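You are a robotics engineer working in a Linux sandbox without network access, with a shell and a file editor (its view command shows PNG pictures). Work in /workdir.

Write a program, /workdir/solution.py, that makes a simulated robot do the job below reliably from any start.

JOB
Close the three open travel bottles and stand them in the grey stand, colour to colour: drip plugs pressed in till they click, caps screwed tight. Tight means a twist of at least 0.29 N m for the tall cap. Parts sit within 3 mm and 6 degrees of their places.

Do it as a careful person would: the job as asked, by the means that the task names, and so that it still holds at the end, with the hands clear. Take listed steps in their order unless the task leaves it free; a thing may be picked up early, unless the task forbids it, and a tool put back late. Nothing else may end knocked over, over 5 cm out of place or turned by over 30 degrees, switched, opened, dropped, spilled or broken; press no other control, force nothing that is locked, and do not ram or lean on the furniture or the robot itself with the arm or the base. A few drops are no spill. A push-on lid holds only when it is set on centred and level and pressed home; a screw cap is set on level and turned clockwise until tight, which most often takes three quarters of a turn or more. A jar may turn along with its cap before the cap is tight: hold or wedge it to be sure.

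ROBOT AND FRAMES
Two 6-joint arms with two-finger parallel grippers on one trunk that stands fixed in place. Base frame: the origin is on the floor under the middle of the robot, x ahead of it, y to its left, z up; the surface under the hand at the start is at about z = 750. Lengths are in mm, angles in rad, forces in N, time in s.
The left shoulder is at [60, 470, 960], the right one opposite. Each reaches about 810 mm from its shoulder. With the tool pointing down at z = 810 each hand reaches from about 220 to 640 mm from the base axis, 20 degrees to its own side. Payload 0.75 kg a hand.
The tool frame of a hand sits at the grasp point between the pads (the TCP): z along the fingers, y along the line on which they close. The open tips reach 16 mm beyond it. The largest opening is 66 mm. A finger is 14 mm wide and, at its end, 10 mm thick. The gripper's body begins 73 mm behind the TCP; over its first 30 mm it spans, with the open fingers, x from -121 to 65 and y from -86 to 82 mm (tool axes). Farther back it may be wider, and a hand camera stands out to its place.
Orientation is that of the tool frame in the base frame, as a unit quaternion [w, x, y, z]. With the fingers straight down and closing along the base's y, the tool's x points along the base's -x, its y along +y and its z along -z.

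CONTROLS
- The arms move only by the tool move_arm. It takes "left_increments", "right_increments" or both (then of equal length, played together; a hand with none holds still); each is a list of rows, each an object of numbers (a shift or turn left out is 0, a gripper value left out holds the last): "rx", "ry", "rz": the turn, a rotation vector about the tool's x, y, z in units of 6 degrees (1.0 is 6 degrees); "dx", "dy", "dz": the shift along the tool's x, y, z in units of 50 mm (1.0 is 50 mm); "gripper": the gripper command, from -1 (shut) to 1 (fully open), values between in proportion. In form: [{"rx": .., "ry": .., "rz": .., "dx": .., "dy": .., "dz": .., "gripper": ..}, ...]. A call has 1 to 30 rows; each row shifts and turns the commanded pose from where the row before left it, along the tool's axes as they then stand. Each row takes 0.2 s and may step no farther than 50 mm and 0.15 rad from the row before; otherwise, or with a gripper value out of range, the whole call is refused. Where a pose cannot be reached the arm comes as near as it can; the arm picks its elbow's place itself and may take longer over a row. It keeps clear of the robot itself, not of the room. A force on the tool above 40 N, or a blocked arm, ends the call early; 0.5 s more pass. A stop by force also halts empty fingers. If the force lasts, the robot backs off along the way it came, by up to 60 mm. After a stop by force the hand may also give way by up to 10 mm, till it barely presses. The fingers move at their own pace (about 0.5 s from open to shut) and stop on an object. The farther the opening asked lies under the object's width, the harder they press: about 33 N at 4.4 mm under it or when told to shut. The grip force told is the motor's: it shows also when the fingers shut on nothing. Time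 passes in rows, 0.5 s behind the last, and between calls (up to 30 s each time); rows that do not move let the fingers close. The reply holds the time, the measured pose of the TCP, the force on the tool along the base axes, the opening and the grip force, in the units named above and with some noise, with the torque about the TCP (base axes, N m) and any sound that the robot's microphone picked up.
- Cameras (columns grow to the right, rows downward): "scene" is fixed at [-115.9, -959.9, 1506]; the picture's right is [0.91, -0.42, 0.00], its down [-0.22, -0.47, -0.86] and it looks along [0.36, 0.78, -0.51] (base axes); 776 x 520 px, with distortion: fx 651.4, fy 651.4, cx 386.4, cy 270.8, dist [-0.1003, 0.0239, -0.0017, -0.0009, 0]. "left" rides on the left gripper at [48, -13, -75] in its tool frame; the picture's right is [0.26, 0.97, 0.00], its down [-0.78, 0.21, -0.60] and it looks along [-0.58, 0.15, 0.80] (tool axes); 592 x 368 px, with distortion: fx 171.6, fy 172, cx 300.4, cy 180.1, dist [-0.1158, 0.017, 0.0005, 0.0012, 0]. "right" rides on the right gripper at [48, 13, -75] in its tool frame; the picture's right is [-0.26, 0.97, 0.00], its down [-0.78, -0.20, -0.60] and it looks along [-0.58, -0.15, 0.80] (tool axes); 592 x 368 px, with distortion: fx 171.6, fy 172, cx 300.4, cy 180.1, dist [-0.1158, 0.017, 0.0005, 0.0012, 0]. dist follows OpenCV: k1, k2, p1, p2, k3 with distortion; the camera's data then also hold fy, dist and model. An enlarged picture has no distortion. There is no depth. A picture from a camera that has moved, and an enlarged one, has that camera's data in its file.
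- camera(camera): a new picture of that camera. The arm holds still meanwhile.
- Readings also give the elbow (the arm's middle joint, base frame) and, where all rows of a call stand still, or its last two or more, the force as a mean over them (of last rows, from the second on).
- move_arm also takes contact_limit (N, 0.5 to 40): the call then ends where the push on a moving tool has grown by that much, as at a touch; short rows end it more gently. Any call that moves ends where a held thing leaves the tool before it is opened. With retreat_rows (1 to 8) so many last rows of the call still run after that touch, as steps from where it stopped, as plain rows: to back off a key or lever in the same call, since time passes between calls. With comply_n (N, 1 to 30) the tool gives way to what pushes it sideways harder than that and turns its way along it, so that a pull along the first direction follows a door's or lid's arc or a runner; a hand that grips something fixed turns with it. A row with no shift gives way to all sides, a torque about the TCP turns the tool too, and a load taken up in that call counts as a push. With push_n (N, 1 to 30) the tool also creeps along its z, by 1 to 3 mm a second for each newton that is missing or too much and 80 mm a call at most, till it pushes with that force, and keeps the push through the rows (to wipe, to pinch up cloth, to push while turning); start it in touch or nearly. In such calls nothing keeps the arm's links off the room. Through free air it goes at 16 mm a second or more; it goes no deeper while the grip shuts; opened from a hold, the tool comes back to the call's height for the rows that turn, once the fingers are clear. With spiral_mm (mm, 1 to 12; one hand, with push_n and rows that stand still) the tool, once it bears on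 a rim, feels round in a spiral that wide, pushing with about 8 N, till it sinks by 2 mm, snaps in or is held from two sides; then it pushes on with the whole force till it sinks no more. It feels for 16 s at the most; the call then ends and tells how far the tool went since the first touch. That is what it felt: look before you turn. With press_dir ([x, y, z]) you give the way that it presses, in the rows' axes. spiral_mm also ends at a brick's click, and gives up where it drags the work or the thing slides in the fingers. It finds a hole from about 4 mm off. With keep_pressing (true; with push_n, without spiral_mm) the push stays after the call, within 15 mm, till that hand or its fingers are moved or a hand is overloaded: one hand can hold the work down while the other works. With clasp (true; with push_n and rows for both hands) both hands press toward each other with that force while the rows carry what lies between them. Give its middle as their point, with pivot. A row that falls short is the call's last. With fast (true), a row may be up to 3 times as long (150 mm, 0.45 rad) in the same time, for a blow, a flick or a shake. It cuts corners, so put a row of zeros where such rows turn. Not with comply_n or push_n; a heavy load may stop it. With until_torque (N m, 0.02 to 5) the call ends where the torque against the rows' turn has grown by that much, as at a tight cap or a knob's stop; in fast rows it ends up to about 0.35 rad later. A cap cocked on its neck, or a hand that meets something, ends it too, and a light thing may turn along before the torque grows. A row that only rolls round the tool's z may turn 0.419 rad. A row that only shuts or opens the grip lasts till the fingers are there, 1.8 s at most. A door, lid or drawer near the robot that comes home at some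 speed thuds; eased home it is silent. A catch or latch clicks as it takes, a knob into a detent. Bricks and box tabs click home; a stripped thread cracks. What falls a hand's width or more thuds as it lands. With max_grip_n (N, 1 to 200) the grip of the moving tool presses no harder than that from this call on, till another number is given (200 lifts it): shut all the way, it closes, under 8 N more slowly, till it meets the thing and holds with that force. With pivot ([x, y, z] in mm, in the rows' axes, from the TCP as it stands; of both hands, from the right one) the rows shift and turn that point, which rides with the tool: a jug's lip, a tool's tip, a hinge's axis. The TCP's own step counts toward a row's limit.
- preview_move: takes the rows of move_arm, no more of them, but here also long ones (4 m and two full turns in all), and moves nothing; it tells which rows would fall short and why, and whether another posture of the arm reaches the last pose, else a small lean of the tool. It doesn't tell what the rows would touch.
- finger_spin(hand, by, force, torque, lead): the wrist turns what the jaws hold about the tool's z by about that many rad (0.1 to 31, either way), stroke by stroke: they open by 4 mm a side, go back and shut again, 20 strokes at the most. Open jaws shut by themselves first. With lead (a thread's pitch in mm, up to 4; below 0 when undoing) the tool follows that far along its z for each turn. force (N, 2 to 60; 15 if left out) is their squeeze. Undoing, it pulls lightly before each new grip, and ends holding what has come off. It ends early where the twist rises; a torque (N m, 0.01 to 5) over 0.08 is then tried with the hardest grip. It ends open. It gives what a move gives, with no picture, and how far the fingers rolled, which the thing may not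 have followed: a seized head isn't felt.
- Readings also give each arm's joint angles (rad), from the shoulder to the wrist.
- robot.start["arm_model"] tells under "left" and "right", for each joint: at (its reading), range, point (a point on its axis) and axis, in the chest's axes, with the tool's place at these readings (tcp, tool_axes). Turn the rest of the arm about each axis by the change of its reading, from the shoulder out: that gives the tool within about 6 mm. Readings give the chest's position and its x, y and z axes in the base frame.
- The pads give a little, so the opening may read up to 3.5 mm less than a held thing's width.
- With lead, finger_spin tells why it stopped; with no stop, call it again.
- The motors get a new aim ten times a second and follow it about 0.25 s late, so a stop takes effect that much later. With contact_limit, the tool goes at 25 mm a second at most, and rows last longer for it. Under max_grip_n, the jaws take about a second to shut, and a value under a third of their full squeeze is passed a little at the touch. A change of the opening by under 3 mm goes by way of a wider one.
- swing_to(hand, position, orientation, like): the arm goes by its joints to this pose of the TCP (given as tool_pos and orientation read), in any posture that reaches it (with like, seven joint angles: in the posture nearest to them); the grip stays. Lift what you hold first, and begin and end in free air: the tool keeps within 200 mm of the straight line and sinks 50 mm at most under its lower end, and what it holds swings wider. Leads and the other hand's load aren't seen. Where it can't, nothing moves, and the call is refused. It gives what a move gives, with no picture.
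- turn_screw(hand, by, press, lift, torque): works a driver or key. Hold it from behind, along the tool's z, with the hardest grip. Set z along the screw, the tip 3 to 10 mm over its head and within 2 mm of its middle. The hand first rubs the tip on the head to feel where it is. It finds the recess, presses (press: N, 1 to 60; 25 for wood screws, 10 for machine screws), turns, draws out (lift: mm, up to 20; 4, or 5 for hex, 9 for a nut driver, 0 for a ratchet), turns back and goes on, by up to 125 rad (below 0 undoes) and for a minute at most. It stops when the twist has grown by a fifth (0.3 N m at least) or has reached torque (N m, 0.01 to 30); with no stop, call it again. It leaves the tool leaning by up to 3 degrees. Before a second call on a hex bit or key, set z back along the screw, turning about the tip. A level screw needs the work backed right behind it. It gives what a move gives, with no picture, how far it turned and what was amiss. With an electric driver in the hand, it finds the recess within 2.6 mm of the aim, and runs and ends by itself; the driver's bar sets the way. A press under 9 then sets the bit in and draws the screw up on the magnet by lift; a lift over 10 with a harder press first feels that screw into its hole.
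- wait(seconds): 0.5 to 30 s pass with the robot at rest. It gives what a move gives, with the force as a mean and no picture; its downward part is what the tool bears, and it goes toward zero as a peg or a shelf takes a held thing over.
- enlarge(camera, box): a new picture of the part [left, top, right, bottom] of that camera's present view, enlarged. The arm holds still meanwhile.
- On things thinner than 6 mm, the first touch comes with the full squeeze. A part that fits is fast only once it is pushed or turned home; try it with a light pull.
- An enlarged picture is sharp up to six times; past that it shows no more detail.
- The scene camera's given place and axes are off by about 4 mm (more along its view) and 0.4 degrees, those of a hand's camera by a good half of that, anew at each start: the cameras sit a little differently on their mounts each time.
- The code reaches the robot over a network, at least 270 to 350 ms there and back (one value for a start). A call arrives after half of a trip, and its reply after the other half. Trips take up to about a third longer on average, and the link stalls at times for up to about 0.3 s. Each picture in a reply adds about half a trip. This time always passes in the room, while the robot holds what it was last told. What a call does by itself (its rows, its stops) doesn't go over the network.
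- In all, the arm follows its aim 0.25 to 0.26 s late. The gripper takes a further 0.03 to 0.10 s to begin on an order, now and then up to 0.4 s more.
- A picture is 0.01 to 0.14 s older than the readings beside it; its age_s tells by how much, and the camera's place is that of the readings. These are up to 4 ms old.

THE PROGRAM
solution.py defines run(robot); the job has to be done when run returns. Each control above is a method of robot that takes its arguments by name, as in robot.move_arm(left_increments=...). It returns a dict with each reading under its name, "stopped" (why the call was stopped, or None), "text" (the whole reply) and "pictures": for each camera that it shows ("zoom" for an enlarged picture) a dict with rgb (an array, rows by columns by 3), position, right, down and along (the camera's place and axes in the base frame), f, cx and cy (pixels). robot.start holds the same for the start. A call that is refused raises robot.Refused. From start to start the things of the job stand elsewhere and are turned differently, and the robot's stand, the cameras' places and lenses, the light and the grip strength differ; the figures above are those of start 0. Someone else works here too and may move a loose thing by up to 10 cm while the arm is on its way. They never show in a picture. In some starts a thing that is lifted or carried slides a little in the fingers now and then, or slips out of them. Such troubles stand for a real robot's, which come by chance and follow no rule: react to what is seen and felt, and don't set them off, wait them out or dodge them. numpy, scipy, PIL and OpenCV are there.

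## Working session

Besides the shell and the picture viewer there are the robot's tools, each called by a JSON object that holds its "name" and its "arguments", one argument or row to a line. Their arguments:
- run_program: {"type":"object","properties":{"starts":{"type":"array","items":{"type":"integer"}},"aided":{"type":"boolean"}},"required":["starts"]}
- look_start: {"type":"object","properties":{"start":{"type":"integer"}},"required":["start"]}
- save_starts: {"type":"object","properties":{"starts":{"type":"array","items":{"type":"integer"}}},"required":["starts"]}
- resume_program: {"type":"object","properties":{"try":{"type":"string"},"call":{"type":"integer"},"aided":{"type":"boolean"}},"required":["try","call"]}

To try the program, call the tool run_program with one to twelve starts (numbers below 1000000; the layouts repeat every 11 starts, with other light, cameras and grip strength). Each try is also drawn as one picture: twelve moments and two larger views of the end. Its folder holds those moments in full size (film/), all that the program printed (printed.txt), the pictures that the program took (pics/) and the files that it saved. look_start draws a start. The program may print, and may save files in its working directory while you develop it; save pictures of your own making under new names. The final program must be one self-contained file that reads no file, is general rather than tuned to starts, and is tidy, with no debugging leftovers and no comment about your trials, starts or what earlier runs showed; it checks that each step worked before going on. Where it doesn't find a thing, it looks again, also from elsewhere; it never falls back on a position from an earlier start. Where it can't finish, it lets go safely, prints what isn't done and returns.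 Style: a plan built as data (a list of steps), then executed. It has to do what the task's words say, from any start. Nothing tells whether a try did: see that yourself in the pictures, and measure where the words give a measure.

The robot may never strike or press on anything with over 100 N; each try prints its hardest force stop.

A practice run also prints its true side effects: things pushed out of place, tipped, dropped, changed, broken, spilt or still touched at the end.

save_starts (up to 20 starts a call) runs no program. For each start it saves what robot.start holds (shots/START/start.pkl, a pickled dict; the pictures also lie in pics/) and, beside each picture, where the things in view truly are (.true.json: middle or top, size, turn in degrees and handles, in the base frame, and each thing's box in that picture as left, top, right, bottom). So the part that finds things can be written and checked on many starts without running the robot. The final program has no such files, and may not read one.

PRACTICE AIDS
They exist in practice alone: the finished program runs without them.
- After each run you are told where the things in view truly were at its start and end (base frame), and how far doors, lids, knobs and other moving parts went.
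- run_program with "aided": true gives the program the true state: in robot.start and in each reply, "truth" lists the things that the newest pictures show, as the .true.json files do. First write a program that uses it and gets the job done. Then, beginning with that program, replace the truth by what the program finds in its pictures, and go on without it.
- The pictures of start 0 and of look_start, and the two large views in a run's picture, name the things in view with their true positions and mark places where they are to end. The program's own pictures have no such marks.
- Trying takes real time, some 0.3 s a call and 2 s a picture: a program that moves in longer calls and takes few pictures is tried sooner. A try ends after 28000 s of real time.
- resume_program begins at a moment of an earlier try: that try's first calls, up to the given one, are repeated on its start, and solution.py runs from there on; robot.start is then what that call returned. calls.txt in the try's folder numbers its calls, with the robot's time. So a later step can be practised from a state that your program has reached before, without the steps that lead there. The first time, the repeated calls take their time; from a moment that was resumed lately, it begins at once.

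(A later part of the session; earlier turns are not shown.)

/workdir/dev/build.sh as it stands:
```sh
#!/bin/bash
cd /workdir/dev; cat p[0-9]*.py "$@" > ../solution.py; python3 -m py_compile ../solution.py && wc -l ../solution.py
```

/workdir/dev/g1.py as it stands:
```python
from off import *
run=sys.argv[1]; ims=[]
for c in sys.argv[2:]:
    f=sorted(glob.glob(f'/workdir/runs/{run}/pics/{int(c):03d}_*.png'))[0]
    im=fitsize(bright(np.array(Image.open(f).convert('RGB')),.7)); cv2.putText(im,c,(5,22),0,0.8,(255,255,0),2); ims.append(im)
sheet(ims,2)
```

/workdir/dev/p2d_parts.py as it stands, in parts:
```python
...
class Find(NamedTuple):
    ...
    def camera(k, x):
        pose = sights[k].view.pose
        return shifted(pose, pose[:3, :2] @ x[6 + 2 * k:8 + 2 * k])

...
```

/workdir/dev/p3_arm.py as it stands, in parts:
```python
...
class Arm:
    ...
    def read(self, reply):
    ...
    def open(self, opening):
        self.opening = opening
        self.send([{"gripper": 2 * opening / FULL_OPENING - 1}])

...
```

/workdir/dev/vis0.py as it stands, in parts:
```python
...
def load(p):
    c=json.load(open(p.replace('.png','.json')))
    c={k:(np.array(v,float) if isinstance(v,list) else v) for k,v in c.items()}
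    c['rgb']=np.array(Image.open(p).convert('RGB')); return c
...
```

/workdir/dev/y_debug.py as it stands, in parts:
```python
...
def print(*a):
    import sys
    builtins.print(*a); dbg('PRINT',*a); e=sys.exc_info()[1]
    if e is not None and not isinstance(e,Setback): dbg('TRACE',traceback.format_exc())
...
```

```bash
cd /workdir/runs; for s in 137 150 158 154; do echo == $s; grep "found\|  rec \|PRINT\|fit " 028_start$s/debug.txt | cut -c1-170; done
```

```text
== 137
[103 213]   rec [331.3 254.9 804. ] 1.00 n=3 the blue bottle at [328.7 252.7 802.4] tilt 0.3 az -16 | err [-0.6 -0.2  0.4] tilt 0 yaw -156
[112 240]   rec [595.9  42.6 765. ] 0.99 n=3 the blue cap at [597.4  43.2 763. ] tilt 89.3 az -3 | err [ 0.5  0.6 -1. ] tilt 89 yaw 88
[120 268]   rec [331.7 131.9 765. ] 0.95 n=3 the blue plug at [333.4 131.2 766.4] tilt 0.3 az -152 | err [ 0.7  0.4 -0.6] tilt 0 yaw -94
[128 296]   rec [499.7  99.4 804. ] 0.05 n=3 the pink bottle at [506.2  99.2 802.5] tilt 0.4 az 5 | err [-111.6  -48.2    6.5] tilt 0 yaw 13
[132 303]   rec [613.6 147.7 804. ] 1.00 n=2 the pink bottle at [617.1 147.9 795.8] tilt 0.5 az -14 | err [-0.5  0.2 -0.2] tilt 0 yaw 13
[141 330]   rec [502.7  99.4 765. ] 1.00 n=3 the pink cap at [504.2  99.8 771.6] tilt 0.3 az -141 | err [ 0.4  0.4 -0.4] tilt 0 yaw 65
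[148 350]   rec [332.1 -24.1 765. ] 0.97 n=3 the pink plug at [332.3 -23.  766.4] tilt 0.4 az -169 | err [ 1.2  0.1 -0.6] tilt 0 yaw 60
[157 380]   rec [494.2 -68.7 804. ] 0.08 n=3 the green bottle at [500.8 -69.7 801.6] tilt 0.8 az -2 | err [ 158.6 -421.1    5.6] tilt 0 yaw -149
[165 400]   rec [337.  350.9 804. ] 1.00 n=3 the green bottle at [340.4 350.4 796.5] tilt 0.4 az -15 | err [-0.6 -0.5  0.5] tilt 0 yaw -149
[172 420]   rec [500.2 -71.6 765. ] 0.99 n=3 the green cap at [499.2 -69.2 771.3] tilt 0.3 az -169 | err [ 1.   0.4 -0.7] tilt 0 yaw 55
[182 455]   rec [461.    6.2 765. ] 0.95 n=3 the green plug at [462.    6.7 765.8] tilt 0.4 az -172 | err [ 1.   0.4 -1.2] tilt 0 yaw -23
[182 455]    found the blue bottle at [328.7 252.7 802. ] tilt 0.0 az -52 | err [-0.6 -0.2  0. ] tilt 0 yaw -156
[182 455]    found the pink bottle at [617.1 147.9 796. ] tilt 0.0 az -5 | err [-0.5  0.2  0. ] tilt 0 yaw 13
[182 455]    found the green bottle at [340.4 350.4 796. ] tilt 0.0 az -49 | err [-0.6 -0.5  0. ] tilt 0 yaw -149
[182 455]    found the blue plug at [333.4 131.2 767.5] tilt 0.0 az -42 | err [0.7 0.4 0.5] tilt 0 yaw -94
[182 455]    found the pink plug at [332.3 -23.  767.5] tilt 0.0 az 179 | err [1.2 0.1 0.5] tilt 0 yaw 60
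[182 455]    found the green plug at [462.    6.7 767.5] tilt 0.0 az 177 | err [1.  0.4 0.5] tilt 0 yaw -23
[182 455]    found the blue cap at [597.4  43.2 764.2] tilt 90.0 az -3 | err [0.5 0.6 0.2] tilt 89 yaw 88
[182 455]    found the pink cap at [504.2  99.8 772.4] tilt 0.0 az 69 | err [0.4 0.4 0.4] tilt 0 yaw 65
[182 455]    found the green cap at [499.2 -69.2 772.4] tilt 0.0 az -161 | err [1.  0.4 0.4] tilt 0 yaw 55
[185 467] PRINT 9 found
== 150
[102 213]   rec [ 582.2 -240.5  804. ] 0.06 n=3 the blue bottle at [ 590.9 -243.6  802.5] tilt 0.9 az 11 | err [128.7 142.1   6.5] tilt 0 yaw 142
[109 226]   rec [ 459.7 -382.4  804. ] 1.00 n=3 the blue bottle at [ 460.4 -384.3  796.9] tilt 0.4 az 13 | err [ 0.8 -0.9  0.9] tilt 0 yaw 142
[115 239]   rec [ 588.2 -243.6  765. ] 1.00 n=3 the blue cap at [ 589.2 -243.3  771.5] tilt 0.4 az -177 | err [ 1.  -0.7 -0.5] tilt 0 yaw 177
[125 272]   rec [337.3  -5.2 765. ] 0.89 n=3 the blue plug at [335.8  -4.2 759.2] tilt 117.6 az 179 | err [ 0.5 -0.1  0.2] tilt 117 yaw -156
[130 290]   rec [646.2 -16.6 804. ] 1.00 n=2 the pink bottle at [648.8 -15.9 795.4] tilt 0.4 az 13 | err [-0.3 -0.2 -0.6] tilt 0 yaw -3
[136 307]   rec [ 421.8 -321.7  765. ] 0.98 n=3 the pink cap at [ 423.8 -321.6  766. ] tilt 0.4 az 151 | err [1.  0.1 0. ] tilt 0 yaw 98
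[144 327]   rec [620.6  67.8 765. ] 0.94 n=3 the pink plug at [624.   70.5 762.6] tilt 24.6 az 13 | err [ 0.3  0.8 -1.4] tilt 25 yaw 50
[152 359]   rec [371.5  63.2 804. ] 1.00 n=3 the green bottle at [369.2  63.3 803.6] tilt 0.3 az 9 | err [-0.4 -0.9  1.6] tilt 0 yaw 87
[157 373]   rec [ 635.5 -109.5  765. ] 0.99 n=2 the green cap at [ 635.  -108.   765.3] tilt 0.5 az -137 | err [ 0.4  0.5 -0.7] tilt 0 yaw 8
[166 400]   rec [510.7 -41.3 765. ] 0.93 n=3 the green plug at [510.5 -39.2 766.6] tilt 0.3 az -176 | err [ 0.8  0.1 -0.4] tilt 0 yaw -176
[166 400]    found the blue bottle at [ 460.4 -384.3  796. ] tilt 0.0 az -170 | err [ 0.8 -0.9  0. ] tilt 0 yaw 142
[166 400]    found the pink bottle at [648.8 -15.9 796. ] tilt 0.0 az 17 | err [-0.3 -0.2  0. ] tilt 0 yaw -3
[166 400]    found the green bottle at [369.2  63.3 803.6] tilt 0.3 az 9 | err [-0.4 -0.9  1.6] tilt 0 yaw 87
[166 400]    found the blue plug at [335.8  -4.2 758.9] tilt 117.0 az 179 | err [ 0.5 -0.1 -0.1] tilt 117 yaw -156
[166 400]    found the pink plug at [624.   70.5 762.6] tilt 24.6 az 13 | err [ 0.3  0.8 -1.4] tilt 25 yaw 50
[166 400]    found the green plug at [510.5 -39.2 767.5] tilt 0.0 az -175 | err [0.8 0.1 0.5] tilt 0 yaw -176
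[166 400]    found the blue cap at [ 589.2 -243.3  771.5] tilt 0.4 az -177 | err [ 1.  -0.7 -0.5] tilt 0 yaw 177
[166 400]    found the pink cap at [ 423.8 -321.6  766.4] tilt 0.0 az 15 | err [1.  0.1 0.4] tilt 0 yaw 98
[166 400]    found the green cap at [ 635.  -108.   766.4] tilt 0.0 az -112 | err [0.4 0.5 0.4] tilt 0 yaw 8
[169 411] PRINT 9 found
== 158
[104 212]   rec [430.8 156.5 804. ] 1.00 n=3 the blue bottle at [433.2 158.4 795.9] tilt 0.4 az 69 | err [-0.6 -0.1 -0.1] tilt 0 yaw -116
[113 239]   rec [358.6 111.7 765. ] 1.00 n=3 the blue cap at [356.6 109.5 765.4] tilt 0.4 az 129 | err [-0.1 -1.2 -0.6] tilt 0 yaw -76
[120 258]   rec [ 516.1 -398.7  765. ] 0.97 n=3 the blue plug at [ 519.8 -401.1  760.2] tilt 0.4 az -175 | err [ 0.7 -0.3 -0.8] tilt 0 yaw -110
[124 270]   rec [637.  -99.1 804. ] 1.00 n=2 the pink bottle at [637.7 -95.3 796.2] tilt 0.5 az 13 | err [-0.4 -0.2  0.2] tilt 0 yaw 123
[132 296]   rec [ 319.  -113.2  765. ] 0.88 n=3 the pink cap at [ 319.7 -113.8  764.5] tilt 90.3 az 10 | err [ 0.8 -0.6  0.5] tilt 90 yaw -80
[141 331]   rec [613.3  -0.  765. ] 0.97 n=3 the pink plug at [619.7   2.4 759.3] tilt 0.3 az 173 | err [ 0.4 -0.6 -1.7] tilt 0 yaw 39
[148 348]   rec [586.6 120.  804. ] 1.00 n=3 the green bottle at [590.2 122.4 793.7] tilt 0.5 az -0 | err [-0.5 -0.6 -2.3] tilt 0 yaw -35
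[157 377]   rec [319.3   9.8 765. ] 0.87 n=3 the green cap at [321.5   8.  764.5] tilt 91.1 az -9 | err [ 1.1 -1.9  0.5] tilt 90 yaw 82
[164 400]   rec [ 552.7 -200.9  765. ] 0.96 n=3 the green plug at [ 553.8 -198.8  766. ] tilt 0.4 az -179 | err [ 1.  0. -1.] tilt 0 yaw 75
[164 400]    found the blue bottle at [433.2 158.4 796. ] tilt 0.0 az 97 | err [-0.6 -0.1  0. ] tilt 0 yaw -116
[164 400]    found the pink bottle at [637.7 -95.3 796. ] tilt 0.0 az 0 | err [-0.4 -0.2  0. ] tilt 0 yaw 123
[164 400]    found the green bottle at [590.2 122.4 796. ] tilt 0.0 az -180 | err [-0.5 -0.6  0. ] tilt 0 yaw -35
[164 400]    found the blue plug at [ 519.8 -401.1  761.5] tilt 0.0 az 21 | err [ 0.7 -0.3  0.5] tilt 0 yaw -110
[164 400]    found the pink plug at [619.7   2.4 759.3] tilt 0.3 az 173 | err [ 0.4 -0.6 -1.7] tilt 0 yaw 39
[164 400]    found the green plug at [ 553.8 -198.8  767.5] tilt 0.0 az 180 | err [1.  0.  0.5] tilt 0 yaw 75
[164 400]    found the blue cap at [356.6 109.5 766.4] tilt 0.0 az 12 | err [-0.1 -1.2  0.4] tilt 0 yaw -76
[164 400]    found the pink cap at [ 319.7 -113.8  764.4] tilt 90.0 az -170 | err [ 0.8 -0.6  0.4] tilt 90 yaw -80
[164 400]    found the green cap at [321.5   8.  764.3] tilt 90.0 az 171 | err [ 1.1 -1.9  0.3] tilt 90 yaw 82
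[167 411] PRINT 9 found
== 154
[107 219]   rec [560.  -21.7 804. ] 1.00 n=3 the blue bottle at [563.7 -23.2 795.9] tilt 0.4 az 4 | err [-0.2 -0.6 -0.1] tilt 0 yaw 63
[117 245]   rec [292.1 283.3 765. ] 0.98 n=3 the blue cap at [291.6 281.4 765.6] tilt 0.4 az 152 | err [ 0.5 -0.8 -0.4] tilt 0 yaw -178
[124 264]   rec [ 405.8 -179.6  765. ] 0.92 n=3 the blue plug at [ 408.5 -178.   767.3] tilt 6.4 az 16 | err [ 0.6 -0.4 -0.7] tilt 6 yaw 160
[130 279]   rec [ 436.2 -125.8  804. ] 0.05 n=3 the pink bottle at [ 440.5 -128.6  803.1] tilt 0.8 az -0 | err [ -22.7 -319.8    1.1] tilt 0 yaw 126
[137 295]   rec [468.5 192.  804. ] 1.00 n=3 the pink bottle at [465.4 190.9 802. ] tilt 0.4 az 31 | err [-0.1 -0.1  0. ] tilt 0 yaw 126
[144 314]   rec [ 439.2 -128.8  765. ] 1.00 n=3 the pink cap at [ 438.9 -127.9  771.6] tilt 0.3 az -157 | err [ 0.7 -0.1 -0.4] tilt 0 yaw 139
[153 339]   rec [485.1  -6.1 765. ] 0.98 n=3 the pink plug at [486.1  -5.9 766.3] tilt 0.3 az -180 | err [ 1.   0.2 -0.7] tilt 0 yaw 162
[159 355]   rec [ 318.4 -241.9  804. ] 0.08 n=3 the green bottle at [ 307.7 -253.6  798.4] tilt 0.9 az 59 | err [ -79.6 -439.8   -3.6] tilt 0 yaw 137
[167 372]   rec [390.4 186.6 804. ] 1.00 n=3 the green bottle at [390.3 185.2 802.5] tilt 0.3 az 33 | err [-0.2 -0.3  0.5] tilt 0 yaw 137
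[177 398]   rec [ 321.3 -257.   765. ] 0.84 n=3 the green cap at [ 321.4 -254.8  764.1] tilt 90.0 az 88 | err [0.1 0.2 0.1] tilt 90 yaw -2
[186 432]   rec [452.9 108.1 765. ] 0.94 n=3 the green plug at [456.3 107.8 765.5] tilt 0.5 az 166 | err [ 1.4 -0.3 -1.5] tilt 0 yaw -168
[186 432]    found the blue bottle at [563.7 -23.2 796. ] tilt 0.0 az -156 | err [-0.2 -0.6  0. ] tilt 0 yaw 63
[186 432]    found the pink bottle at [465.4 190.9 802. ] tilt 0.4 az 31 | err [-0.1 -0.1  0. ] tilt 0 yaw 126
[186 432]    found the green bottle at [390.3 185.2 802.5] tilt 0.3 az 33 | err [-0.2 -0.3  0.5] tilt 0 yaw 137
[186 432]    found the blue plug at [ 408.5 -178.   767.5] tilt 0.0 az 16 | err [ 0.6 -0.4 -0.5] tilt 6 yaw 160
[186 432]    found the pink plug at [486.1  -5.9 767.5] tilt 0.0 az -0 | err [1.  0.2 0.5] tilt 0 yaw 162
[186 432]    found the green plug at [456.3 107.8 767.5] tilt 0.0 az -7 | err [ 1.4 -0.3  0.5] tilt 0 yaw -168
[186 432]    found the blue cap at [291.6 281.4 766.4] tilt 0.0 az -20 | err [ 0.5 -0.8  0.4] tilt 0 yaw -178
[186 432]    found the pink cap at [ 438.9 -127.9  772.4] tilt 0.0 az -0 | err [ 0.7 -0.1  0.4] tilt 0 yaw 139
[186 432]    found the green cap at [ 321.4 -254.8  764.2] tilt 90.0 az -92 | err [0.1 0.2 0.2] tilt 90 yaw -2
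[189 444] PRINT 9 found
```

```bash
cd /workdir/runs/027_start140; head -3 calls.txt; awk '{print $4,$5,$6,$7}' calls.txt | sort | uniq -c; cat printed.txt; cd ../../dev; ./build.sh y_debug.py
```

```text
1 2.2 s swing_to
2 4.3 s swing_to
3 4.7 s enlarge
     35 camera   
    160 enlarge   
    717 move_arm   
     22 swing_to   
      6 wait   
Setback while trying to press the pink drip plug in till it clicks: the pink plug is not where it was
Setback while trying to press the pink drip plug in till it clicks: the pink plug did not click
All three bottles are closed and stand in their holes.
2777 ../solution.py
```

{"name": "run_program", "arguments": {
  "starts": [137,140,132,148,159,170],
  "aided": true
}}

```text
start 137: the program ran to its end; ended at 1198 s after 763 calls; force stops 0; side effects: none; picture: runs/029_start137/film.png
truly, at the start (base frame, mm): blue-banded bottle middle [327.0, 251.0, 802.0], turned -156.0 degrees; pink-banded bottle middle [615.0, 145.0, 796.0], turned 13.0 degrees; green-banded bottle middle [339.0, 349.0, 796.0], turned -149.0 degrees; drip plug middle [330.0, 129.0, 767.0], turned -94.0 degrees; tall cap middle [594.0, 40.0, 764.0], turned 88.0 degrees; drip plug middle [328.0, -25.0, 767.0], turned 60.0 degrees; tall cap middle [501.0, 97.0, 772.0], turned 65.0 degrees; drip plug middle [458.0, 4.0, 767.0], turned -23.0 degrees; tall cap middle [495.0, -72.0, 772.0], turned 55.0 degrees; bottle stand middle [398.0, 89.0, 769.0], turned -90.0 degrees; bottle board middle [433.0, 79.0, 758.0], turned -90.0 degrees; wipes box middle [463.0, 580.0, 758.0], turned -95.0 degrees; lens box middle [358.0, 585.0, 759.0], turned -86.0 degrees; washed cap middle [361.0, -385.0, 767.0], turned -90.0 degrees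; bottle leaflet middle [775.0, 190.0, 883.0], turned -94.0 degrees
truly, at the end (base frame, mm): blue-banded bottle middle [401.0, 151.0, 808.0], turned -165.0 degrees; pink-banded bottle middle [400.0, 91.0, 808.0], turned 74.0 degrees; green-banded bottle middle [400.0, 31.0, 808.0], turned 169.0 degrees; tall cap middle [401.0, 151.0, 856.0], turned -101.0 degrees; tall cap middle [400.0, 91.0, 856.0], turned -38.0 degrees; tall cap middle [400.0, 31.0, 856.0], turned -15.0 degrees; bottle brush middle [428.0, -445.0, 812.0], turned -90.0 degrees; washed cap middle [361.0, -445.0, 767.0], turned -90.0 degrees; washed cap middle [361.0, -505.0, 767.0], turned -90.0 degrees; washed cap middle [361.0, -385.0, 767.0], turned -90.0 degrees; short peg middle [468.0, -490.0, 780.0], turned -90.0 degrees; short peg middle [468.0, -400.0, 780.0], turned -90.0 degrees; peg board middle [453.0, -445.0, 764.0], turned -90.0 degrees; lens box middle [358.0, 585.0, 759.0], turned -86.0 degrees; long peg middle [543.0, -445.0, 795.0], turned -90.0 degrees; long peg middle [543.0, -505.0, 795.0], turned -90.0 degrees
All three bottles are closed and stand in their holes.

start 140: the program ran to its end; ended at 1247 s after 756 calls; force stops 0; side effects: none; picture: runs/029_start140/film.png
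truly, at the start (base frame, mm): blue-banded bottle middle [496.0, 173.0, 802.0], turned -158.0 degrees; pink-banded bottle middle [587.0, -118.0, 796.0], turned 1.0 degrees; green-banded bottle middle [331.0, 264.0, 796.0], turned 8.0 degrees; drip plug middle [312.0, -137.0, 767.0], turned 0.0 degrees; tall cap middle [324.0, -4.0, 772.0], turned -61.0 degrees; drip plug middle [517.0, -296.0, 761.0], turned 75.0 degrees; tall cap middle [536.0, 61.0, 772.0], turned 56.0 degrees; drip plug middle [519.0, -75.0, 767.0], turned 125.0 degrees; tall cap middle [314.0, -184.0, 772.0], turned -105.0 degrees; bottle stand middle [398.0, -11.0, 769.0], turned -90.0 degrees; bottle board middle [433.0, -21.0, 758.0], turned -90.0 degrees; bottle leaflet middle [754.0, -125.0, 883.0], turned -81.0 degrees
truly, at the end (base frame, mm): blue-banded bottle middle [401.0, 46.0, 808.0], turned 166.0 degrees; pink-banded bottle middle [401.0, -13.0, 808.0], turned -59.0 degrees; green-banded bottle middle [401.0, -72.0, 808.0], turned -101.0 degrees; tall cap middle [401.0, 46.0, 856.0], turned -172.0 degrees; tall cap middle [401.0, -13.0, 856.0], turned -80.0 degrees; tall cap middle [401.0, -72.0, 856.0], turned 159.0 degrees; bottle brush middle [428.0, -545.0, 812.0], turned -90.0 degrees; washed cap middle [361.0, -485.0, 767.0], turned -90.0 degrees; washed cap middle [361.0, -545.0, 767.0], turned -90.0 degrees; lens box middle [358.0, 485.0, 759.0], turned -86.0 degrees; short peg middle [468.0, -500.0, 780.0], turned -90.0 degrees; washed cap middle [361.0, -605.0, 767.0], turned -90.0 degrees; wipes box middle [463.0, 480.0, 758.0], turned -95.0 degrees; short peg middle [468.0, -590.0, 780.0], turned -90.0 degrees; peg board middle [453.0, -545.0, 764.0], turned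 -90.0 degrees; long peg middle [543.0, -485.0, 795.0], turned -90.0 degrees
All three bottles are closed and stand in their holes.

start 132: the program ran to its end; ended at 1325 s after 795 calls; force stops 0; side effects: none; picture: runs/029_start132/film.png
truly, at the start (base frame, mm): blue-banded bottle middle [559.0, -31.0, 796.0], turned 63.0 degrees; pink-banded bottle middle [459.0, 182.0, 802.0], turned 126.0 degrees; green-banded bottle middle [384.0, 176.0, 802.0], turned 137.0 degrees; drip plug middle [404.0, -187.0, 768.0], turned 160.0 degrees; tall cap middle [284.0, 272.0, 766.0], turned -178.0 degrees; drip plug middle [480.0, -15.0, 767.0], turned 162.0 degrees; tall cap middle [434.0, -137.0, 772.0], turned 139.0 degrees; drip plug middle [449.0, 99.0, 767.0], turned -168.0 degrees; tall cap middle [318.0, -265.0, 764.0], turned -2.0 degrees; bottle stand middle [348.0, -11.0, 769.0], turned -90.0 degrees; bottle board middle [383.0, -21.0, 758.0], turned -90.0 degrees; lens box middle [308.0, 485.0, 759.0], turned -86.0 degrees; wipes box middle [413.0, 480.0, 758.0], turned -95.0 degrees
truly, at the end (base frame, mm): blue-banded bottle middle [348.0, 46.0, 808.0], turned -58.0 degrees; pink-banded bottle middle [349.0, -14.0, 808.0], turned 94.0 degrees; green-banded bottle middle [350.0, -74.0, 808.0], turned 122.0 degrees; tall cap middle [348.0, 46.0, 856.0], turned 77.0 degrees; tall cap middle [349.0, -14.0, 856.0], turned 77.0 degrees; tall cap middle [350.0, -74.0, 856.0], turned 145.0 degrees; bottle brush middle [378.0, -545.0, 812.0], turned -90.0 degrees; washed cap middle [311.0, -485.0, 767.0], turned -90.0 degrees; short peg middle [418.0, -500.0, 780.0], turned -90.0 degrees; washed cap middle [311.0, -545.0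, 767.0], turned -90.0 degrees; lens box middle [308.0, 485.0, 759.0], turned -86.0 degrees; long peg middle [493.0, -485.0, 795.0], turned -90.0 degrees; wipes box middle [413.0, 480.0, 758.0], turned -95.0 degrees; long peg middle [493.0, -545.0, 795.0], turned -90.0 degrees; short peg middle [418.0, -590.0, 780.0], turned -90.0 degrees; peg board middle [403.0, -545.0, 764.0], turned -90.0 degrees
All three bottles are closed and stand in their holes.

start 148: the program ran to its end; ended at 1389 s after 860 calls; force stops 0; side effects: none; picture: runs/029_start148/film.png
truly, at the start (base frame, mm): blue-banded bottle middle [327.0, 251.0, 802.0], turned -156.0 degrees; pink-banded bottle middle [615.0, 145.0, 796.0], turned 13.0 degrees; green-banded bottle middle [339.0, 349.0, 796.0], turned -149.0 degrees; drip plug middle [330.0, 129.0, 767.0], turned -94.0 degrees; tall cap middle [594.0, 40.0, 764.0], turned 88.0 degrees; drip plug middle [328.0, -25.0, 767.0], turned 60.0 degrees; tall cap middle [501.0, 97.0, 772.0], turned 65.0 degrees; drip plug middle [458.0, 4.0, 767.0], turned -23.0 degrees; tall cap middle [495.0, -72.0, 772.0], turned 55.0 degrees; bottle stand middle [398.0, 89.0, 769.0], turned -90.0 degrees; bottle board middle [433.0, 79.0, 758.0], turned -90.0 degrees; wipes box middle [463.0, 580.0, 758.0], turned -95.0 degrees; lens box middle [358.0, 585.0, 759.0], turned -86.0 degrees; washed cap middle [361.0, -385.0, 767.0], turned -90.0 degrees; bottle leaflet middle [775.0, 190.0, 883.0], turned -94.0 degrees
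truly, at the end (base frame, mm): blue-banded bottle middle [401.0, 152.0, 808.0], turned -167.0 degrees; pink-banded bottle middle [400.0, 93.0, 808.0], turned 73.0 degrees; green-banded bottle middle [400.0, 33.0, 808.0], turned 162.0 degrees; tall cap middle [401.0, 152.0, 856.0], turned -101.0 degrees; tall cap middle [400.0, 93.0, 856.0], turned -54.0 degrees; tall cap middle [400.0, 33.0, 856.0], turned -18.0 degrees; bottle brush middle [428.0, -445.0, 812.0], turned -90.0 degrees; washed cap middle [361.0, -445.0, 767.0], turned -90.0 degrees; washed cap middle [361.0, -505.0, 767.0], turned -90.0 degrees; washed cap middle [361.0, -385.0, 767.0], turned -90.0 degrees; short peg middle [468.0, -490.0, 780.0], turned -90.0 degrees; short peg middle [468.0, -400.0, 780.0], turned -90.0 degrees; lens box middle [358.0, 585.0, 759.0], turned -86.0 degrees; peg board middle [453.0, -445.0, 764.0], turned -90.0 degrees; long peg middle [543.0, -445.0, 795.0], turned -90.0 degrees; long peg middle [543.0, -505.0, 795.0], turned -90.0 degrees
Setback while trying to press the pink drip plug in till it clicks: the pink plug is not where it was
All three bottles are closed and stand in their holes.

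start 159: the program ran to its end; ended at 1214 s after 798 calls; force stops 0; side effects: none; picture: runs/029_start159/film.png
truly, at the start (base frame, mm): blue-banded bottle middle [327.0, 251.0, 802.0], turned -156.0 degrees; pink-banded bottle middle [615.0, 145.0, 796.0], turned 13.0 degrees; green-banded bottle middle [339.0, 349.0, 796.0], turned -149.0 degrees; drip plug middle [330.0, 129.0, 767.0], turned -94.0 degrees; tall cap middle [594.0, 40.0, 764.0], turned 88.0 degrees; drip plug middle [328.0, -25.0, 767.0], turned 60.0 degrees; tall cap middle [501.0, 97.0, 772.0], turned 65.0 degrees; drip plug middle [458.0, 4.0, 767.0], turned -23.0 degrees; tall cap middle [495.0, -72.0, 772.0], turned 55.0 degrees; bottle stand middle [398.0, 89.0, 769.0], turned -90.0 degrees; wipes box middle [463.0, 580.0, 758.0], turned -95.0 degrees; lens box middle [358.0, 585.0, 759.0], turned -86.0 degrees; bottle board middle [433.0, 79.0, 758.0], turned -90.0 degrees; bottle leaflet middle [775.0, 190.0, 883.0], turned -94.0 degrees; washed cap middle [361.0, -385.0, 767.0], turned -90.0 degrees
truly, at the end (base frame, mm): blue-banded bottle middle [402.0, 152.0, 808.0], turned -163.0 degrees; pink-banded bottle middle [401.0, 93.0, 808.0], turned 74.0 degrees; green-banded bottle middle [401.0, 33.0, 808.0], turned 153.0 degrees; tall cap middle [402.0, 152.0, 856.0], turned -96.0 degrees; tall cap middle [401.0, 93.0, 856.0], turned -53.0 degrees; tall cap middle [401.0, 33.0, 856.0], turned -25.0 degrees; bottle brush middle [428.0, -445.0, 812.0], turned -90.0 degrees; washed cap middle [361.0, -445.0, 767.0], turned -90.0 degrees; washed cap middle [361.0, -505.0, 767.0], turned -90.0 degrees; washed cap middle [361.0, -385.0, 767.0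], turned -90.0 degrees; short peg middle [468.0, -490.0, 780.0], turned -90.0 degrees; short peg middle [468.0, -400.0, 780.0], turned -90.0 degrees; peg board middle [453.0, -445.0, 764.0], turned -90.0 degrees; lens box middle [358.0, 585.0, 759.0], turned -86.0 degrees; long peg middle [543.0, -445.0, 795.0], turned -90.0 degrees; long peg middle [543.0, -505.0, 795.0], turned -90.0 degrees
Setback while trying to set the blue cap on its bottle: the left arm cannot reach [490. 234. 817.]
Setback while trying to press the pink drip plug in till it clicks: the fingers did not close on the pink plug
All three bottles are closed and stand in their holes.

start 170: the program ran to its end; ended at 1265 s after 813 calls; force stops 0; side effects: none; picture: runs/029_start170/film.png
truly, at the start (base frame, mm): blue-banded bottle middle [327.0, 251.0, 802.0], turned -156.0 degrees; pink-banded bottle middle [615.0, 145.0, 796.0], turned 13.0 degrees; green-banded bottle middle [339.0, 349.0, 796.0], turned -149.0 degrees; drip plug middle [330.0, 129.0, 767.0], turned -94.0 degrees; tall cap middle [594.0, 40.0, 764.0], turned 88.0 degrees; drip plug middle [328.0, -25.0, 767.0], turned 60.0 degrees; tall cap middle [501.0, 97.0, 772.0], turned 65.0 degrees; drip plug middle [458.0, 4.0, 767.0], turned -23.0 degrees; tall cap middle [495.0, -72.0, 772.0], turned 55.0 degrees; bottle stand middle [398.0, 89.0, 769.0], turned -90.0 degrees; bottle board middle [433.0, 79.0, 758.0], turned -90.0 degrees; washed cap middle [361.0, -385.0, 767.0], turned -90.0 degrees; short peg middle [468.0, -400.0, 780.0], turned -90.0 degrees; long peg middle [543.0, -385.0, 795.0], turned -90.0 degrees; bottle brush middle [428.0, -445.0, 812.0], turned -90.0 degrees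; lens box middle [358.0, 585.0, 759.0], turned -86.0 degrees
truly, at the end (base frame, mm): blue-banded bottle middle [403.0, 152.0, 808.0], turned -151.0 degrees; pink-banded bottle middle [403.0, 93.0, 808.0], turned 74.0 degrees; green-banded bottle middle [403.0, 33.0, 808.0], turned -177.0 degrees; tall cap middle [403.0, 152.0, 856.0], turned -93.0 degrees; tall cap middle [403.0, 93.0, 856.0], turned -98.0 degrees; tall cap middle [403.0, 33.0, 856.0], turned -14.0 degrees; bottle brush middle [428.0, -445.0, 812.0], turned -90.0 degrees; washed cap middle [361.0, -445.0, 767.0], turned -90.0 degrees; washed cap middle [361.0, -505.0, 767.0], turned -90.0 degrees; washed cap middle [361.0, -385.0, 767.0], turned -90.0 degrees; short peg middle [468.0, -490.0, 780.0], turned -90.0 degrees; short peg middle [468.0, -400.0, 780.0], turned -90.0 degrees; lens box middle [358.0, 585.0, 759.0], turned -86.0 degrees; peg board middle [453.0, -445.0, 764.0], turned -90.0 degrees; long peg middle [543.0, -445.0, 795.0], turned -90.0 degrees; long peg middle [543.0, -505.0, 795.0], turned -90.0 degrees
All three bottles are closed and stand in their holes.
```

```bash
cd /workdir/runs; grep "SEARCH\|found" 029_start137/debug.txt | cut -c1-140 | head -14; grep -c SEARCH 029_start*/debug.txt; echo; grep -v " go \|swing\|  rec " 029_start159/debug.txt | grep -B9 -A7 "PRINT Setback" | cut -c1-200; echo; grep -v " go \|swing\|  rec " 029_start148/debug.txt | grep -B4 -A7 "PRINT Setback" | cut -c1-200
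```

```text
[63 143] SEARCH all
[137 213]    found the blue bottle at [329.6 252.8 802. ] tilt 0.0 az -136 | err [ 0.2 -0.1  0. ] tilt 0 yaw -156
[137 213]    found the pink bottle at [617.4 147.1 796. ] tilt 0.0 az 171 | err [-0.2 -0.5  0. ] tilt 0 yaw 13
[137 213]    found the green bottle at [341.  351.3 796. ] tilt 0.0 az -146 | err [-0.1  0.4  0. ] tilt 0 yaw -149
[137 213]    found the blue plug at [332.9 131.  767.5] tilt 0.0 az -23 | err [0.2 0.2 0.5] tilt 0 yaw -94
[137 213]    found the pink plug at [331.3 -22.9 767.5] tilt 0.0 az -101 | err [0.3 0.2 0.5] tilt 0 yaw 60
[137 213]    found the green plug at [462.9   5.9 767.5] tilt 0.0 az 155 | err [ 1.9 -0.3  0.5] tilt 0 yaw -23
[137 213]    found the blue cap at [598.1  41.8 764.4] tilt 90.0 az -2 | err [ 1.1 -0.8  0.4] tilt 89 yaw 88
[137 213]    found the pink cap at [506.1 100.  772.4] tilt 0.0 az 179 | err [2.3 0.7 0.4] tilt 0 yaw 65
[137 213]    found the green cap at [500.9 -71.1 772.4] tilt 0.0 az 164 | err [ 2.7 -1.4  0.4] tilt 0 yaw 55
029_start132/debug.txt:3
029_start137/debug.txt:1
029_start140/debug.txt:1
029_start148/debug.txt:2
029_start159/debug.txt:1
029_start170/debug.txt:1

[191 287]    sink -> rise 0.1 F [ 0.1  0.9 12.1] off [ 1.9 -1.8]
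[191 287]    press -> rise 0.1 F [ 0.1  0.9 12.1] off 
[195 292]   fit l 1.00 d [-1.8  1.7  1.7] the blue plug at [389.  142.6 859.4] tilt 0.2 az 64 | err [-0.6  0.7  1.4] tilt 0 yaw -123
[195 292] STEP set the blue cap on its bottle
[198 292] PLAN toward_seat the blue cap left g135 h0.0 lean 45 hd -3 c 0.4+1.1 to [474.4 227.  770.5] g135 sweep 0 []
[201 303]   fit l 0.99 d [-0.1  0.4 -1.1] the blue cap at [583.9  32.3 763.3] tilt 90.0 az -2 | err [-0.3 -0.  -0.7] tilt 89 yaw 88
[203 306]   fit l 0.98 d [ 0.3  0.1 -0. ] the blue cap at [584.3  32.4 763.3] tilt 89.7 az -3 | err [-0.   0.  -0.7] tilt 89 yaw 88
[206 310]     shut l 27.2 32.9
[211 323]   load 0.99/1 dfoot [-0.7  0.1  0.1] dtilt 0.6 w 27.2 the blue cap at [457.8 224.4 813.7] tilt 91.8 az -161 | err [ 0.  -0.3 -0.3] tilt 93 yaw -74
[216 331] PRINT Setback while trying to set the blue cap on its bottle: the left arm cannot reach [490. 234. 817.]
[223 342] PLAN toward_seat the blue cap left g75f h0.0 lean 15 hd 19 c 0.1+0.3 to [388.9 142.7 843. ] g75 sweep 0 []
[226 350]   fit l 1.00 d [ 0.9  1.1 -0.9] the blue cap at [460.8 224.3 769.4] tilt 88.7 az -161 | err [-0.  -0.4 -0.6] tilt 89 yaw -70
[228 353]   fit l 1.00 d [-0.3  0.6 -0.2] the blue cap at [460.5 224.9 769.2] tilt 88.7 az -161 | err [-0.3  0.1 -0.8] tilt 89 yaw -70
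[231 357]     shut l 26.7 32.6
[236 368]   load 1.00/1 dfoot [-2.   0.  -0.3] dtilt 0.2 w 26.7 the blue cap at [377.9 130.1 896.4] tilt 0.7 az -73 | err [ 1.4  0.1 -0.6] tilt 1 yaw 0
[237 368]   fit l 0.96 d [1.8 0.  0.1] the blue plug at [390.7 142.7 857.6] tilt 0.2 az 68 | err [ 1.2  0.7 -0.4] tilt 0 yaw -123
[237 368]   seat [390.7 142.7 843. ] stand [388.4  81.9] 89.8
--
[361 559]   seat [389.1  82.9 762. ] stand [389.1  82.9] 89.5
[376 580]    line_up -> rise 22.6 F [ 0.3 -0.7  0.5] off [-0.6  0.9]
[383 589]    sink -> rise -0.2 F [-3.3  1.9 11.9] off [ 1.8 -0.2]
[387 594]   fit l 1.00 d [-0.6 -0.   0.7] the pink bottle at [389.9  82.5 808.5] tilt 0.2 az 46 | err [-1.2 -1.4  0.5] tilt 0 yaw 73
[387 594] STEP press the pink drip plug in till it clicks
[390 594] PLAN toward_seat the pink plug left g0 h0.0 lean 0 hd -60 c 0.0+0.7 to [389.9  82.5 846. ] g0 sweep 0 []
[393 604]   fit l 1.00 d [1.4 1.1 0.2] the pink plug at [319.2 -31.1 767.7] tilt 0.1 az 96 | err [ 0.2 -1.7  0.7] tilt 0 yaw 60
[395 606]   fit l 1.00 d [-0.3  0.1  0.3] the pink plug at [318.9 -31.  768. ] tilt 0.3 az 111 | err [-0.2 -1.6  1. ] tilt 0 yaw 60
[398 611]     shut l 17.8 33.1
[398 611] PRINT Setback while trying to press the pink drip plug in till it clicks: the fingers did not close on the pink plug
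[407 624] PLAN toward_seat the pink plug left g15 h0.0 lean 15 hd -60 c 0.0+0.7 to [389.9  82.5 846. ] g15 sweep 0 []
[410 635]   fit l 1.00 d [ 0.3 -1.5 -0.2] the pink plug at [319.2 -32.6 767.3] tilt 0.4 az 127 | err [ 0.2 -0.1  0.3] tilt 0 yaw 68
[412 637]   fit l 1.00 d [ 0.3 -0.7  0.4] the pink plug at [319.5 -33.3 767.7] tilt 0.4 az 124 | err [ 0.5 -0.8  0.7] tilt 0 yaw 68
[415 642]     shut l 11.4 33.4
[418 647]   load 0.95/1 dfoot [-0.6  0.  -0.7] dtilt 0.7 w 11.4 the pink plug at [409.2  75.3 894.4] tilt 0.9 az 148 | err [-0.8 -0.4 -0.6] tilt 0 yaw 82
[419 647]   fit l 0.95 d [1.7 0.2 0. ] the pink bottle at [390.8  83.1 808. ] tilt 0.2 az -0 | err [-0.3 -0.7  0. ] tilt 0 yaw 73
[419 647]   seat [390.8  83.1 846. ] stand [389.1  82.9] 89.5

[392 652]   fit l 1.00 d [-0.5 -0.1  0.2] the pink bottle at [399.   91.4 808.1] tilt 0.3 az 49 | err [-0.9 -1.1  0.1] tilt 0 yaw 74
[392 652] STEP press the pink drip plug in till it clicks
[395 652] PLAN toward_seat the pink plug left g0 h0.0 lean 0 hd -60 c 0.0+0.7 to [399.   91.4 846. ] g0 sweep 0 []
[398 663]   fit l 0.00 NONE the pink plug at [328.  -24.5 767.5] tilt 0.0 az -99 | err [-7.4 34.7  0.5] tilt 0 yaw 61
[398 663] PRINT Setback while trying to press the pink drip plug in till it clicks: the pink plug is not where it was
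[401 672] SEARCH [('plug', 'pink')]
[411 683]    found the pink plug at [334.4 -61.8 767.5] tilt 0.0 az -139 | err [-0.9 -2.6  0.5] tilt 0 yaw 61
[414 683] PLAN toward_seat the pink plug left g15 h0.0 lean 15 hd -60 c 0.0+0.6 to [399.   91.4 846. ] g15 sweep 0 []
[418 704]   fit l 1.00 d [0.7 0.8 0. ] the pink plug at [335.1 -61.  767.5] tilt 0.4 az 132 | err [-0.2 -1.8  0.5] tilt 0 yaw 61
[420 706]   fit l 0.99 d [ 0.2 -0.1  0.1] the pink plug at [335.3 -61.  767.6] tilt 0.5 az 124 | err [ 0.  -1.9  0.6] tilt 0 yaw 61
[423 711]     shut l 11.7 33.3
[427 718]   load 0.95/1 dfoot [-0.4  0.3 -0.3] dtilt 0.5 w 11.7 the pink plug at [414.5  83.2 892.7] tilt 0.7 az 136 | err [ 0.6 -1.3 -0.3] tilt 0 yaw 77
```

```bash
cd /workdir/runs/027_start140; python3 - <<'E'
import glob,json,os,numpy as np
for f in sorted(glob.glob('pics/*.json')):
    d=json.load(open(f)); n=int(os.path.basename(f)[:3])
    if 380<n<720: print(os.path.basename(f)[:-5],np.round(d['position']).astype(int).tolist(),end=' | ')
print(d.keys())
E
grep -n "wait" calls.txt
```

```text
406_zoom [304, -28, 952] | 407_left [304, -28, 952] | 408_right [393, -213, 812] | 409_zoom [364, -696, 1499] | 418_zoom [481, -168, 916] | 420_zoom [507, -155, 859] | 425_zoom [511, -152, 892] | 429_zoom [335, 38, 903] | 430_zoom [335, 38, 903] | 448_zoom [335, 37, 902] | 449_zoom [335, 37, 902] | 467_zoom [334, 38, 904] | 468_zoom [334, 38, 903] | 485_zoom [335, 38, 903] | 486_zoom [335, 38, 903] | 510_zoom [336, 38, 905] | 511_zoom [336, 38, 906] | 534_zoom [336, 39, 908] | 535_zoom [336, 39, 908] | 562_zoom [304, 56, 922] | 563_left [301, 456, 1106] | 564_right [304, 56, 922] | 565_zoom [364, -696, 1499] | 570_zoom [445, -306, 874] | 578_left [246, 168, 1150] | 579_right [237, -185, 1156] | 580_zoom [364, -696, 1499] | 581_zoom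 [246, 168, 1150] | 583_zoom [237, -185, 1156] | 584_zoom [364, -696, 1499] | 585_left [246, 168, 1150] | 586_right [237, -184, 1157] | 587_zoom [364, -696, 1499] | 592_zoom [571, -315, 889] | 594_zoom [570, -319, 864] | 600_zoom [389, -18, 991] | 601_zoom [389, -18, 991] | 620_zoom [406, -30, 984] | 626_zoom [342, 35, 965] | 628_zoom [344, 33, 943] | 642_zoom [339, 30, 965] | 643_left [339, 30, 965] | 644_right [302, -457, 1110] | 645_zoom [364, -696, 1499] | 649_zoom [477, 106, 887] | 651_zoom [481, 102, 852] | 658_zoom [357, 18, 977] | 659_zoom [357, 18, 977] | 679_zoom [341, 35, 975] | 680_left [341, 35, 975] | 681_right [302, -457, 1111] | 682_zoom [364, -696, 1499] | 689_zoom [321, 99, 804] | 692_zoom [340, 69, 785] | 698_zoom [445, -82, 974] | 700_zoom [438, -76, 941] | dict_keys(['position', 'right', 'down', 'along', 'f', 'cx', 'cy', 'age_s'])
521:521 864.0 s wait
522:522 865.4 s wait
569:569 945.5 s wait
570:570 946.8 s wait
937:937 1528.2 s wait
938:938 1529.6 s wait
```

```bash
cd /workdir/dev; python3 g1.py 027_start140 600 601 620 626 628 642; python3 - <<'E'
L=open('/workdir/runs/027_start140/calls.txt').read().split('\n')
print(' | '.join(L[545:590]))
E
```

```text
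546 910.1 s move_arm | 547 912.2 s move_arm | 548 916.8 s move_arm | 549 917.2 s enlarge | 550 917.8 s enlarge | 551 920.1 s move_arm | 552 921.8 s move_arm | 553 923.4 s move_arm | 554 924.6 s move_arm | 555 926.0 s move_arm | 556 927.3 s move_arm | 557 928.6 s move_arm | 558 930.0 s move_arm | 559 931.3 s move_arm | 560 932.8 s move_arm | 561 934.3 s move_arm | 562 935.8 s move_arm | 563 937.3 s move_arm | 564 938.8 s move_arm | 565 940.3 s move_arm | 566 941.5 s move_arm | 567 943.5 s move_arm | 568 943.8 s enlarge | 569 945.5 s wait | 570 946.8 s wait | 571 953.3 s move_arm | 572 960.1 s move_arm | 573 961.4 s move_arm | 574 961.7 s enlarge | 575 964.0 s move_arm | 576 964.4 s enlarge | 577 966.2 s move_arm | 578 967.5 s move_arm | 579 969.0 s move_arm | 580 970.3 s move_arm | 581 971.8 s move_arm | 582 973.2 s move_arm | 583 974.7 s move_arm | 584 976.2 s move_arm | 585 977.7 s move_arm | 586 979.2 s move_arm | 587 980.4 s move_arm | 588 982.3 s move_arm | 589 982.7 s enlarge | 590 983.4 s camera
```

View /workdir/pics/a.png

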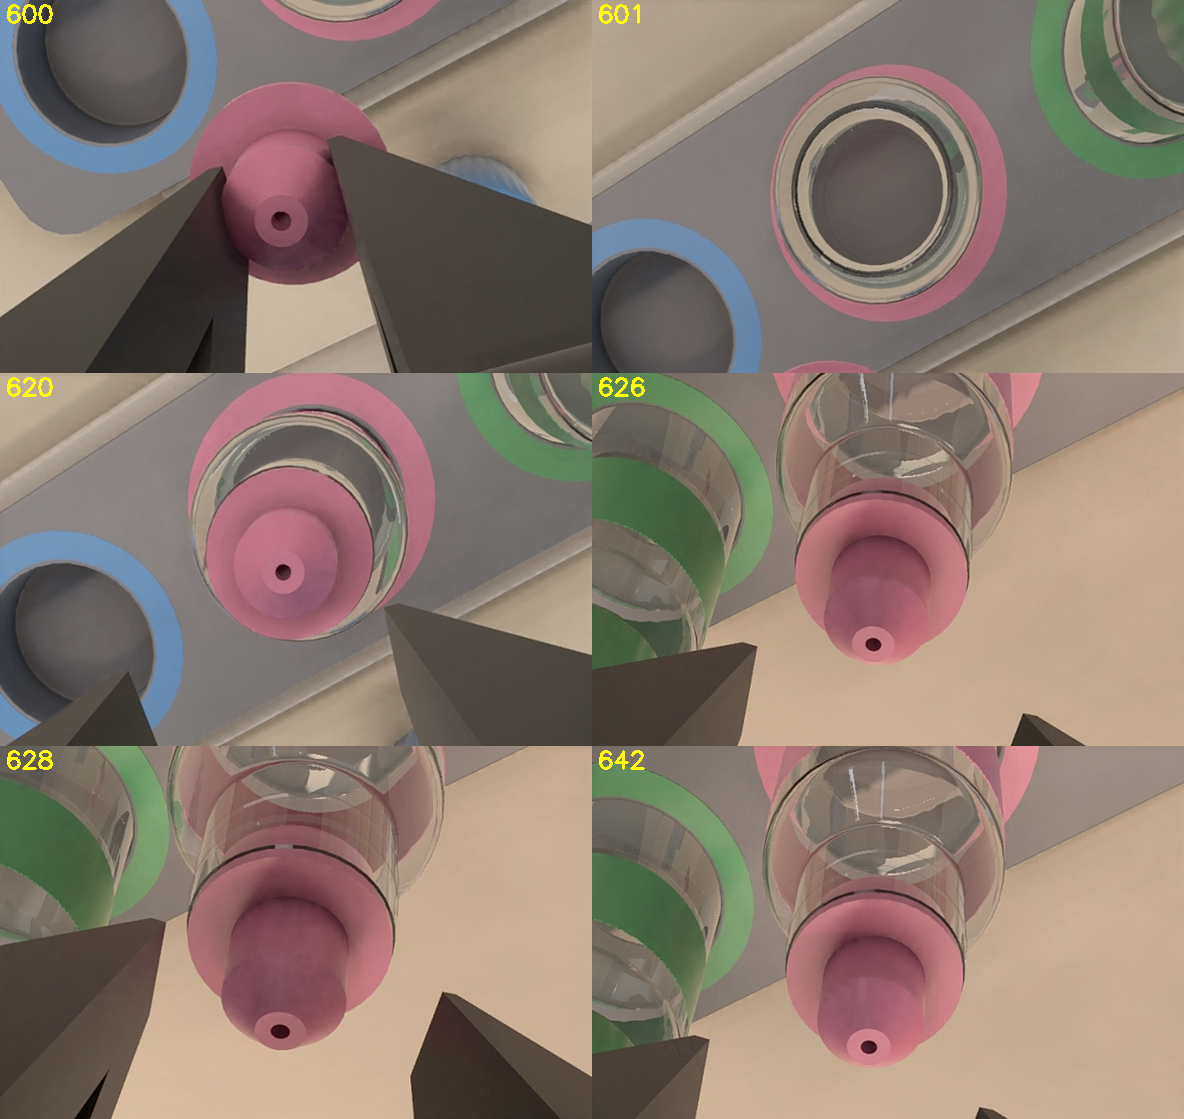

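```bash
cd /workdir/runs; grep -h ">>" 02[0369]_start*/debug.txt | sed 's/^\[[^]]*\]//' | grep -v REFUSED | sort | uniq -c | sort -rn | head; grep -B9 -A6 ">>" 029_start140/debug.txt | cut -c1-170 | head -60
cat > /workdir/solution.py <<'E'
def show(tag,r):
    print(tag,r['time'],r.get('heard'),r['right_tool_pos'],r['right_wrist_force'],r['right_width'],r['left_width'])
def truth(robot):
    r=robot.camera(camera='right')
    for t in r.get('truth',[]):
        if 'pink' in t['name'] or ('plug' in t['name'] and t['centre'][2]>800): print('   ',{k:v for k,v in t.items() if k not in('box',)})
def run(robot):
    print(robot.start['text'][:900]); show('start',robot.start); truth(robot)
    for k in range(4):
        show('pull',robot.move_arm(right_increments=[{'dz':-0.06},{'dz':-0.06}])); truth(robot)
E
```

```text
    107     >> snap 
      1     >>  stopped in row 4 (left hand): the held thing left the tool; the commanded pose is now the measured one
[162 299]       go r n3 z 897.2 e [-0.5  0.6  0.3] [ 0.1 -0.2  0.1] F [ 0.6 -0.1  1.4]
[163 301]       go r n2 z 893.8 e [0.1 0.9 0.9] [ 0.1 -0.1 -0.1] F [0.6 0.2 2. ]
[164 302]       go r n2 z 888.6 e [-0.4  0.1 -0.9] [ 0.1  0.1 -0.1] F [0.5 1.6 0.8]
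[165 303]       go r n2 z 885.8 e [-0.2  0.3 -0.1] [ 0.   0.1 -0.1] F [-0.3  0.5  1.5]
[165 303]    line_up -> rise 10.9 F [-0.3  0.5  1.5] off [-0.3  0.3]
[165 303]   go  sink
[166 304]       go r n2 z 881.8 e [0.  1.  0.4] [ 0.2  0.  -0. ] F [-0.4  0.6  2.3]
[167 306]       go r n2 z 877.7 e [-0.2  0.3  0.8] [ 0.1  0.1 -0. ] F [-0.4  0.2  2.4]
[168 307]       go r n2 z 876.1 e [1.  1.4 3.7] [ 0.5 -0.2  0. ] F [1.  0.7 5.8]
[169 308]    >> snap 
[169 308]       go r n2 z 874.9 e [1.6 1.7 6.9] [ 0.6 -0.5  0. ] F [0.3 0.  9.4]
[169 308]    sink -> rise -0.0 F [0.3 0.  9.4] off [1.9 2. ]
[169 308]   go  press
[169 308]    press -> rise -0.0 F [0.3 0.  9.4] off 
[169 308]   go  let_go
[172 313]       go r n5 z 906.4 e [-0.1 -0.3  1. ] [ 0.2  0.1 -0.3] F [-0.7 -0.8 -3.1]
--
[374 636]       go r n3 z 895.5 e [-0.6 -0.2 -1. ] [ 0.2  0.1 -0.1] F [1.3 0.4 1.4]
[375 637]       go r n2 z 890.3 e [ 0.4 -0.9 -2.2] [-0.3 -0.1  0.2] F [-1.3 -1.6  1.5]
[376 639]       go r n2 z 889.0 e [ 0.7 -0.3  0. ] [-0.2 -0.2  0.2] F [-0.3 -0.7  1.1]
[377 640]       go r n2 z 886.0 e [-0.3  0.3  0.5] [0.  0.1 0. ] F [-0.4  0.6  0.8]
[377 640]    line_up -> rise 11.5 F [-0.4  0.6  0.8] off [-0.3  0.3]
[377 640]   go  sink
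[378 642]       go r n2 z 880.9 e [ 0.1  0.7 -0.1] [0.1 0.  0.1] F [ 0.3 -1.3  1.7]
[379 643]       go r n2 z 877.0 e [0.7 1.3 0.5] [0.2 0.  0.1] F [-0.1  0.6  1.2]
[380 644]       go r n2 z 875.3 e [1.7 2.4 3.3] [ 0.5 -0.3  0.2] F [2.2 1.6 9.4]
[381 645]    >> snap 
[381 645]       go r n2 z 874.7 e [2.2 2.6 7.2] [ 0.9 -0.7  0.1] F [ 0.  -0.3  9.5]
[381 645]    sink -> rise 0.2 F [ 0.  -0.3  9.5] off [2.6 3. ]
[381 645]   go  press
[381 645]    press -> rise 0.2 F [ 0.  -0.3  9.5] off 
[381 645]   go  let_go
[384 650]       go r n5 z 905.4 e [-0.   0.5 -0.3] [ 0.  -0.2 -0. ] F [ 0.8  0.3 -1.9]
--
[599 994]       go l n2 z 888.4 e [-0.5  0.9  0. ] [0.1 0.2 0.3] F [-0.9  0.9  1.9]
[599 994]    line_up -> rise 11.0 F [-0.9  0.9  1.9] off [-0.5  0.9]
[599 994]   go  sink
[600 995]       go l n2 z 884.1 e [-0.1 -0.1  0.2] [-0.  -0.1 -0.1] F [ 1.1 -1.3  1.9]
[601 996]       go l n2 z 879.8 e [-0.1  0.7  0.4] [ 0.1 -0.3 -0.4] F [ 0.9 -0.1  1.1]
[602 998]       go l n2 z 878.1 e [ 0.9 -0.1  3.3] [-0.2 -0.6 -0.3] F [-0.5  1.5  5.1]
[603 999]       go l n2 z 878.2 e [ 1.7 -1.7  7.8] [-0.9 -0.7  0.2] F [0.1 1.7 8.4]
[603 999]    sink -> rise 0.9 F [0.1 1.7 8.4] off [ 2.1 -2.1]
[603 999]   go  press
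[604 1000]    >> snap 
[604 1000]       go l n2 z 877.2 e [0.4 0.4 0.5] [-0.1  0.2  0.4] F [-0.5  1.  10.4] push 6 M -0.04 other -0.01 Fo [0.4, 0.4, 0.1]
[604 1000]    press -> rise -0.1 F [-0.5  1.  10.4] off 
[604 1000]   go  let_go
[607 1005]       go l n4 z 904.8 e [0.2 0.5 1.8] [-0.1 -0.1 -0. ] F [ 2.7 -4.3 -0.8]
[608 1005]   fit l 0.88 d [-2.7  2.1  0.5] the blue plug at [395.6  32.3 857.9] tilt 0.3 az 107 | err [-2.1  0.4 -0.1] tilt 0 yaw 15
[608 1005] STEP set the blue cap on its bottle
```

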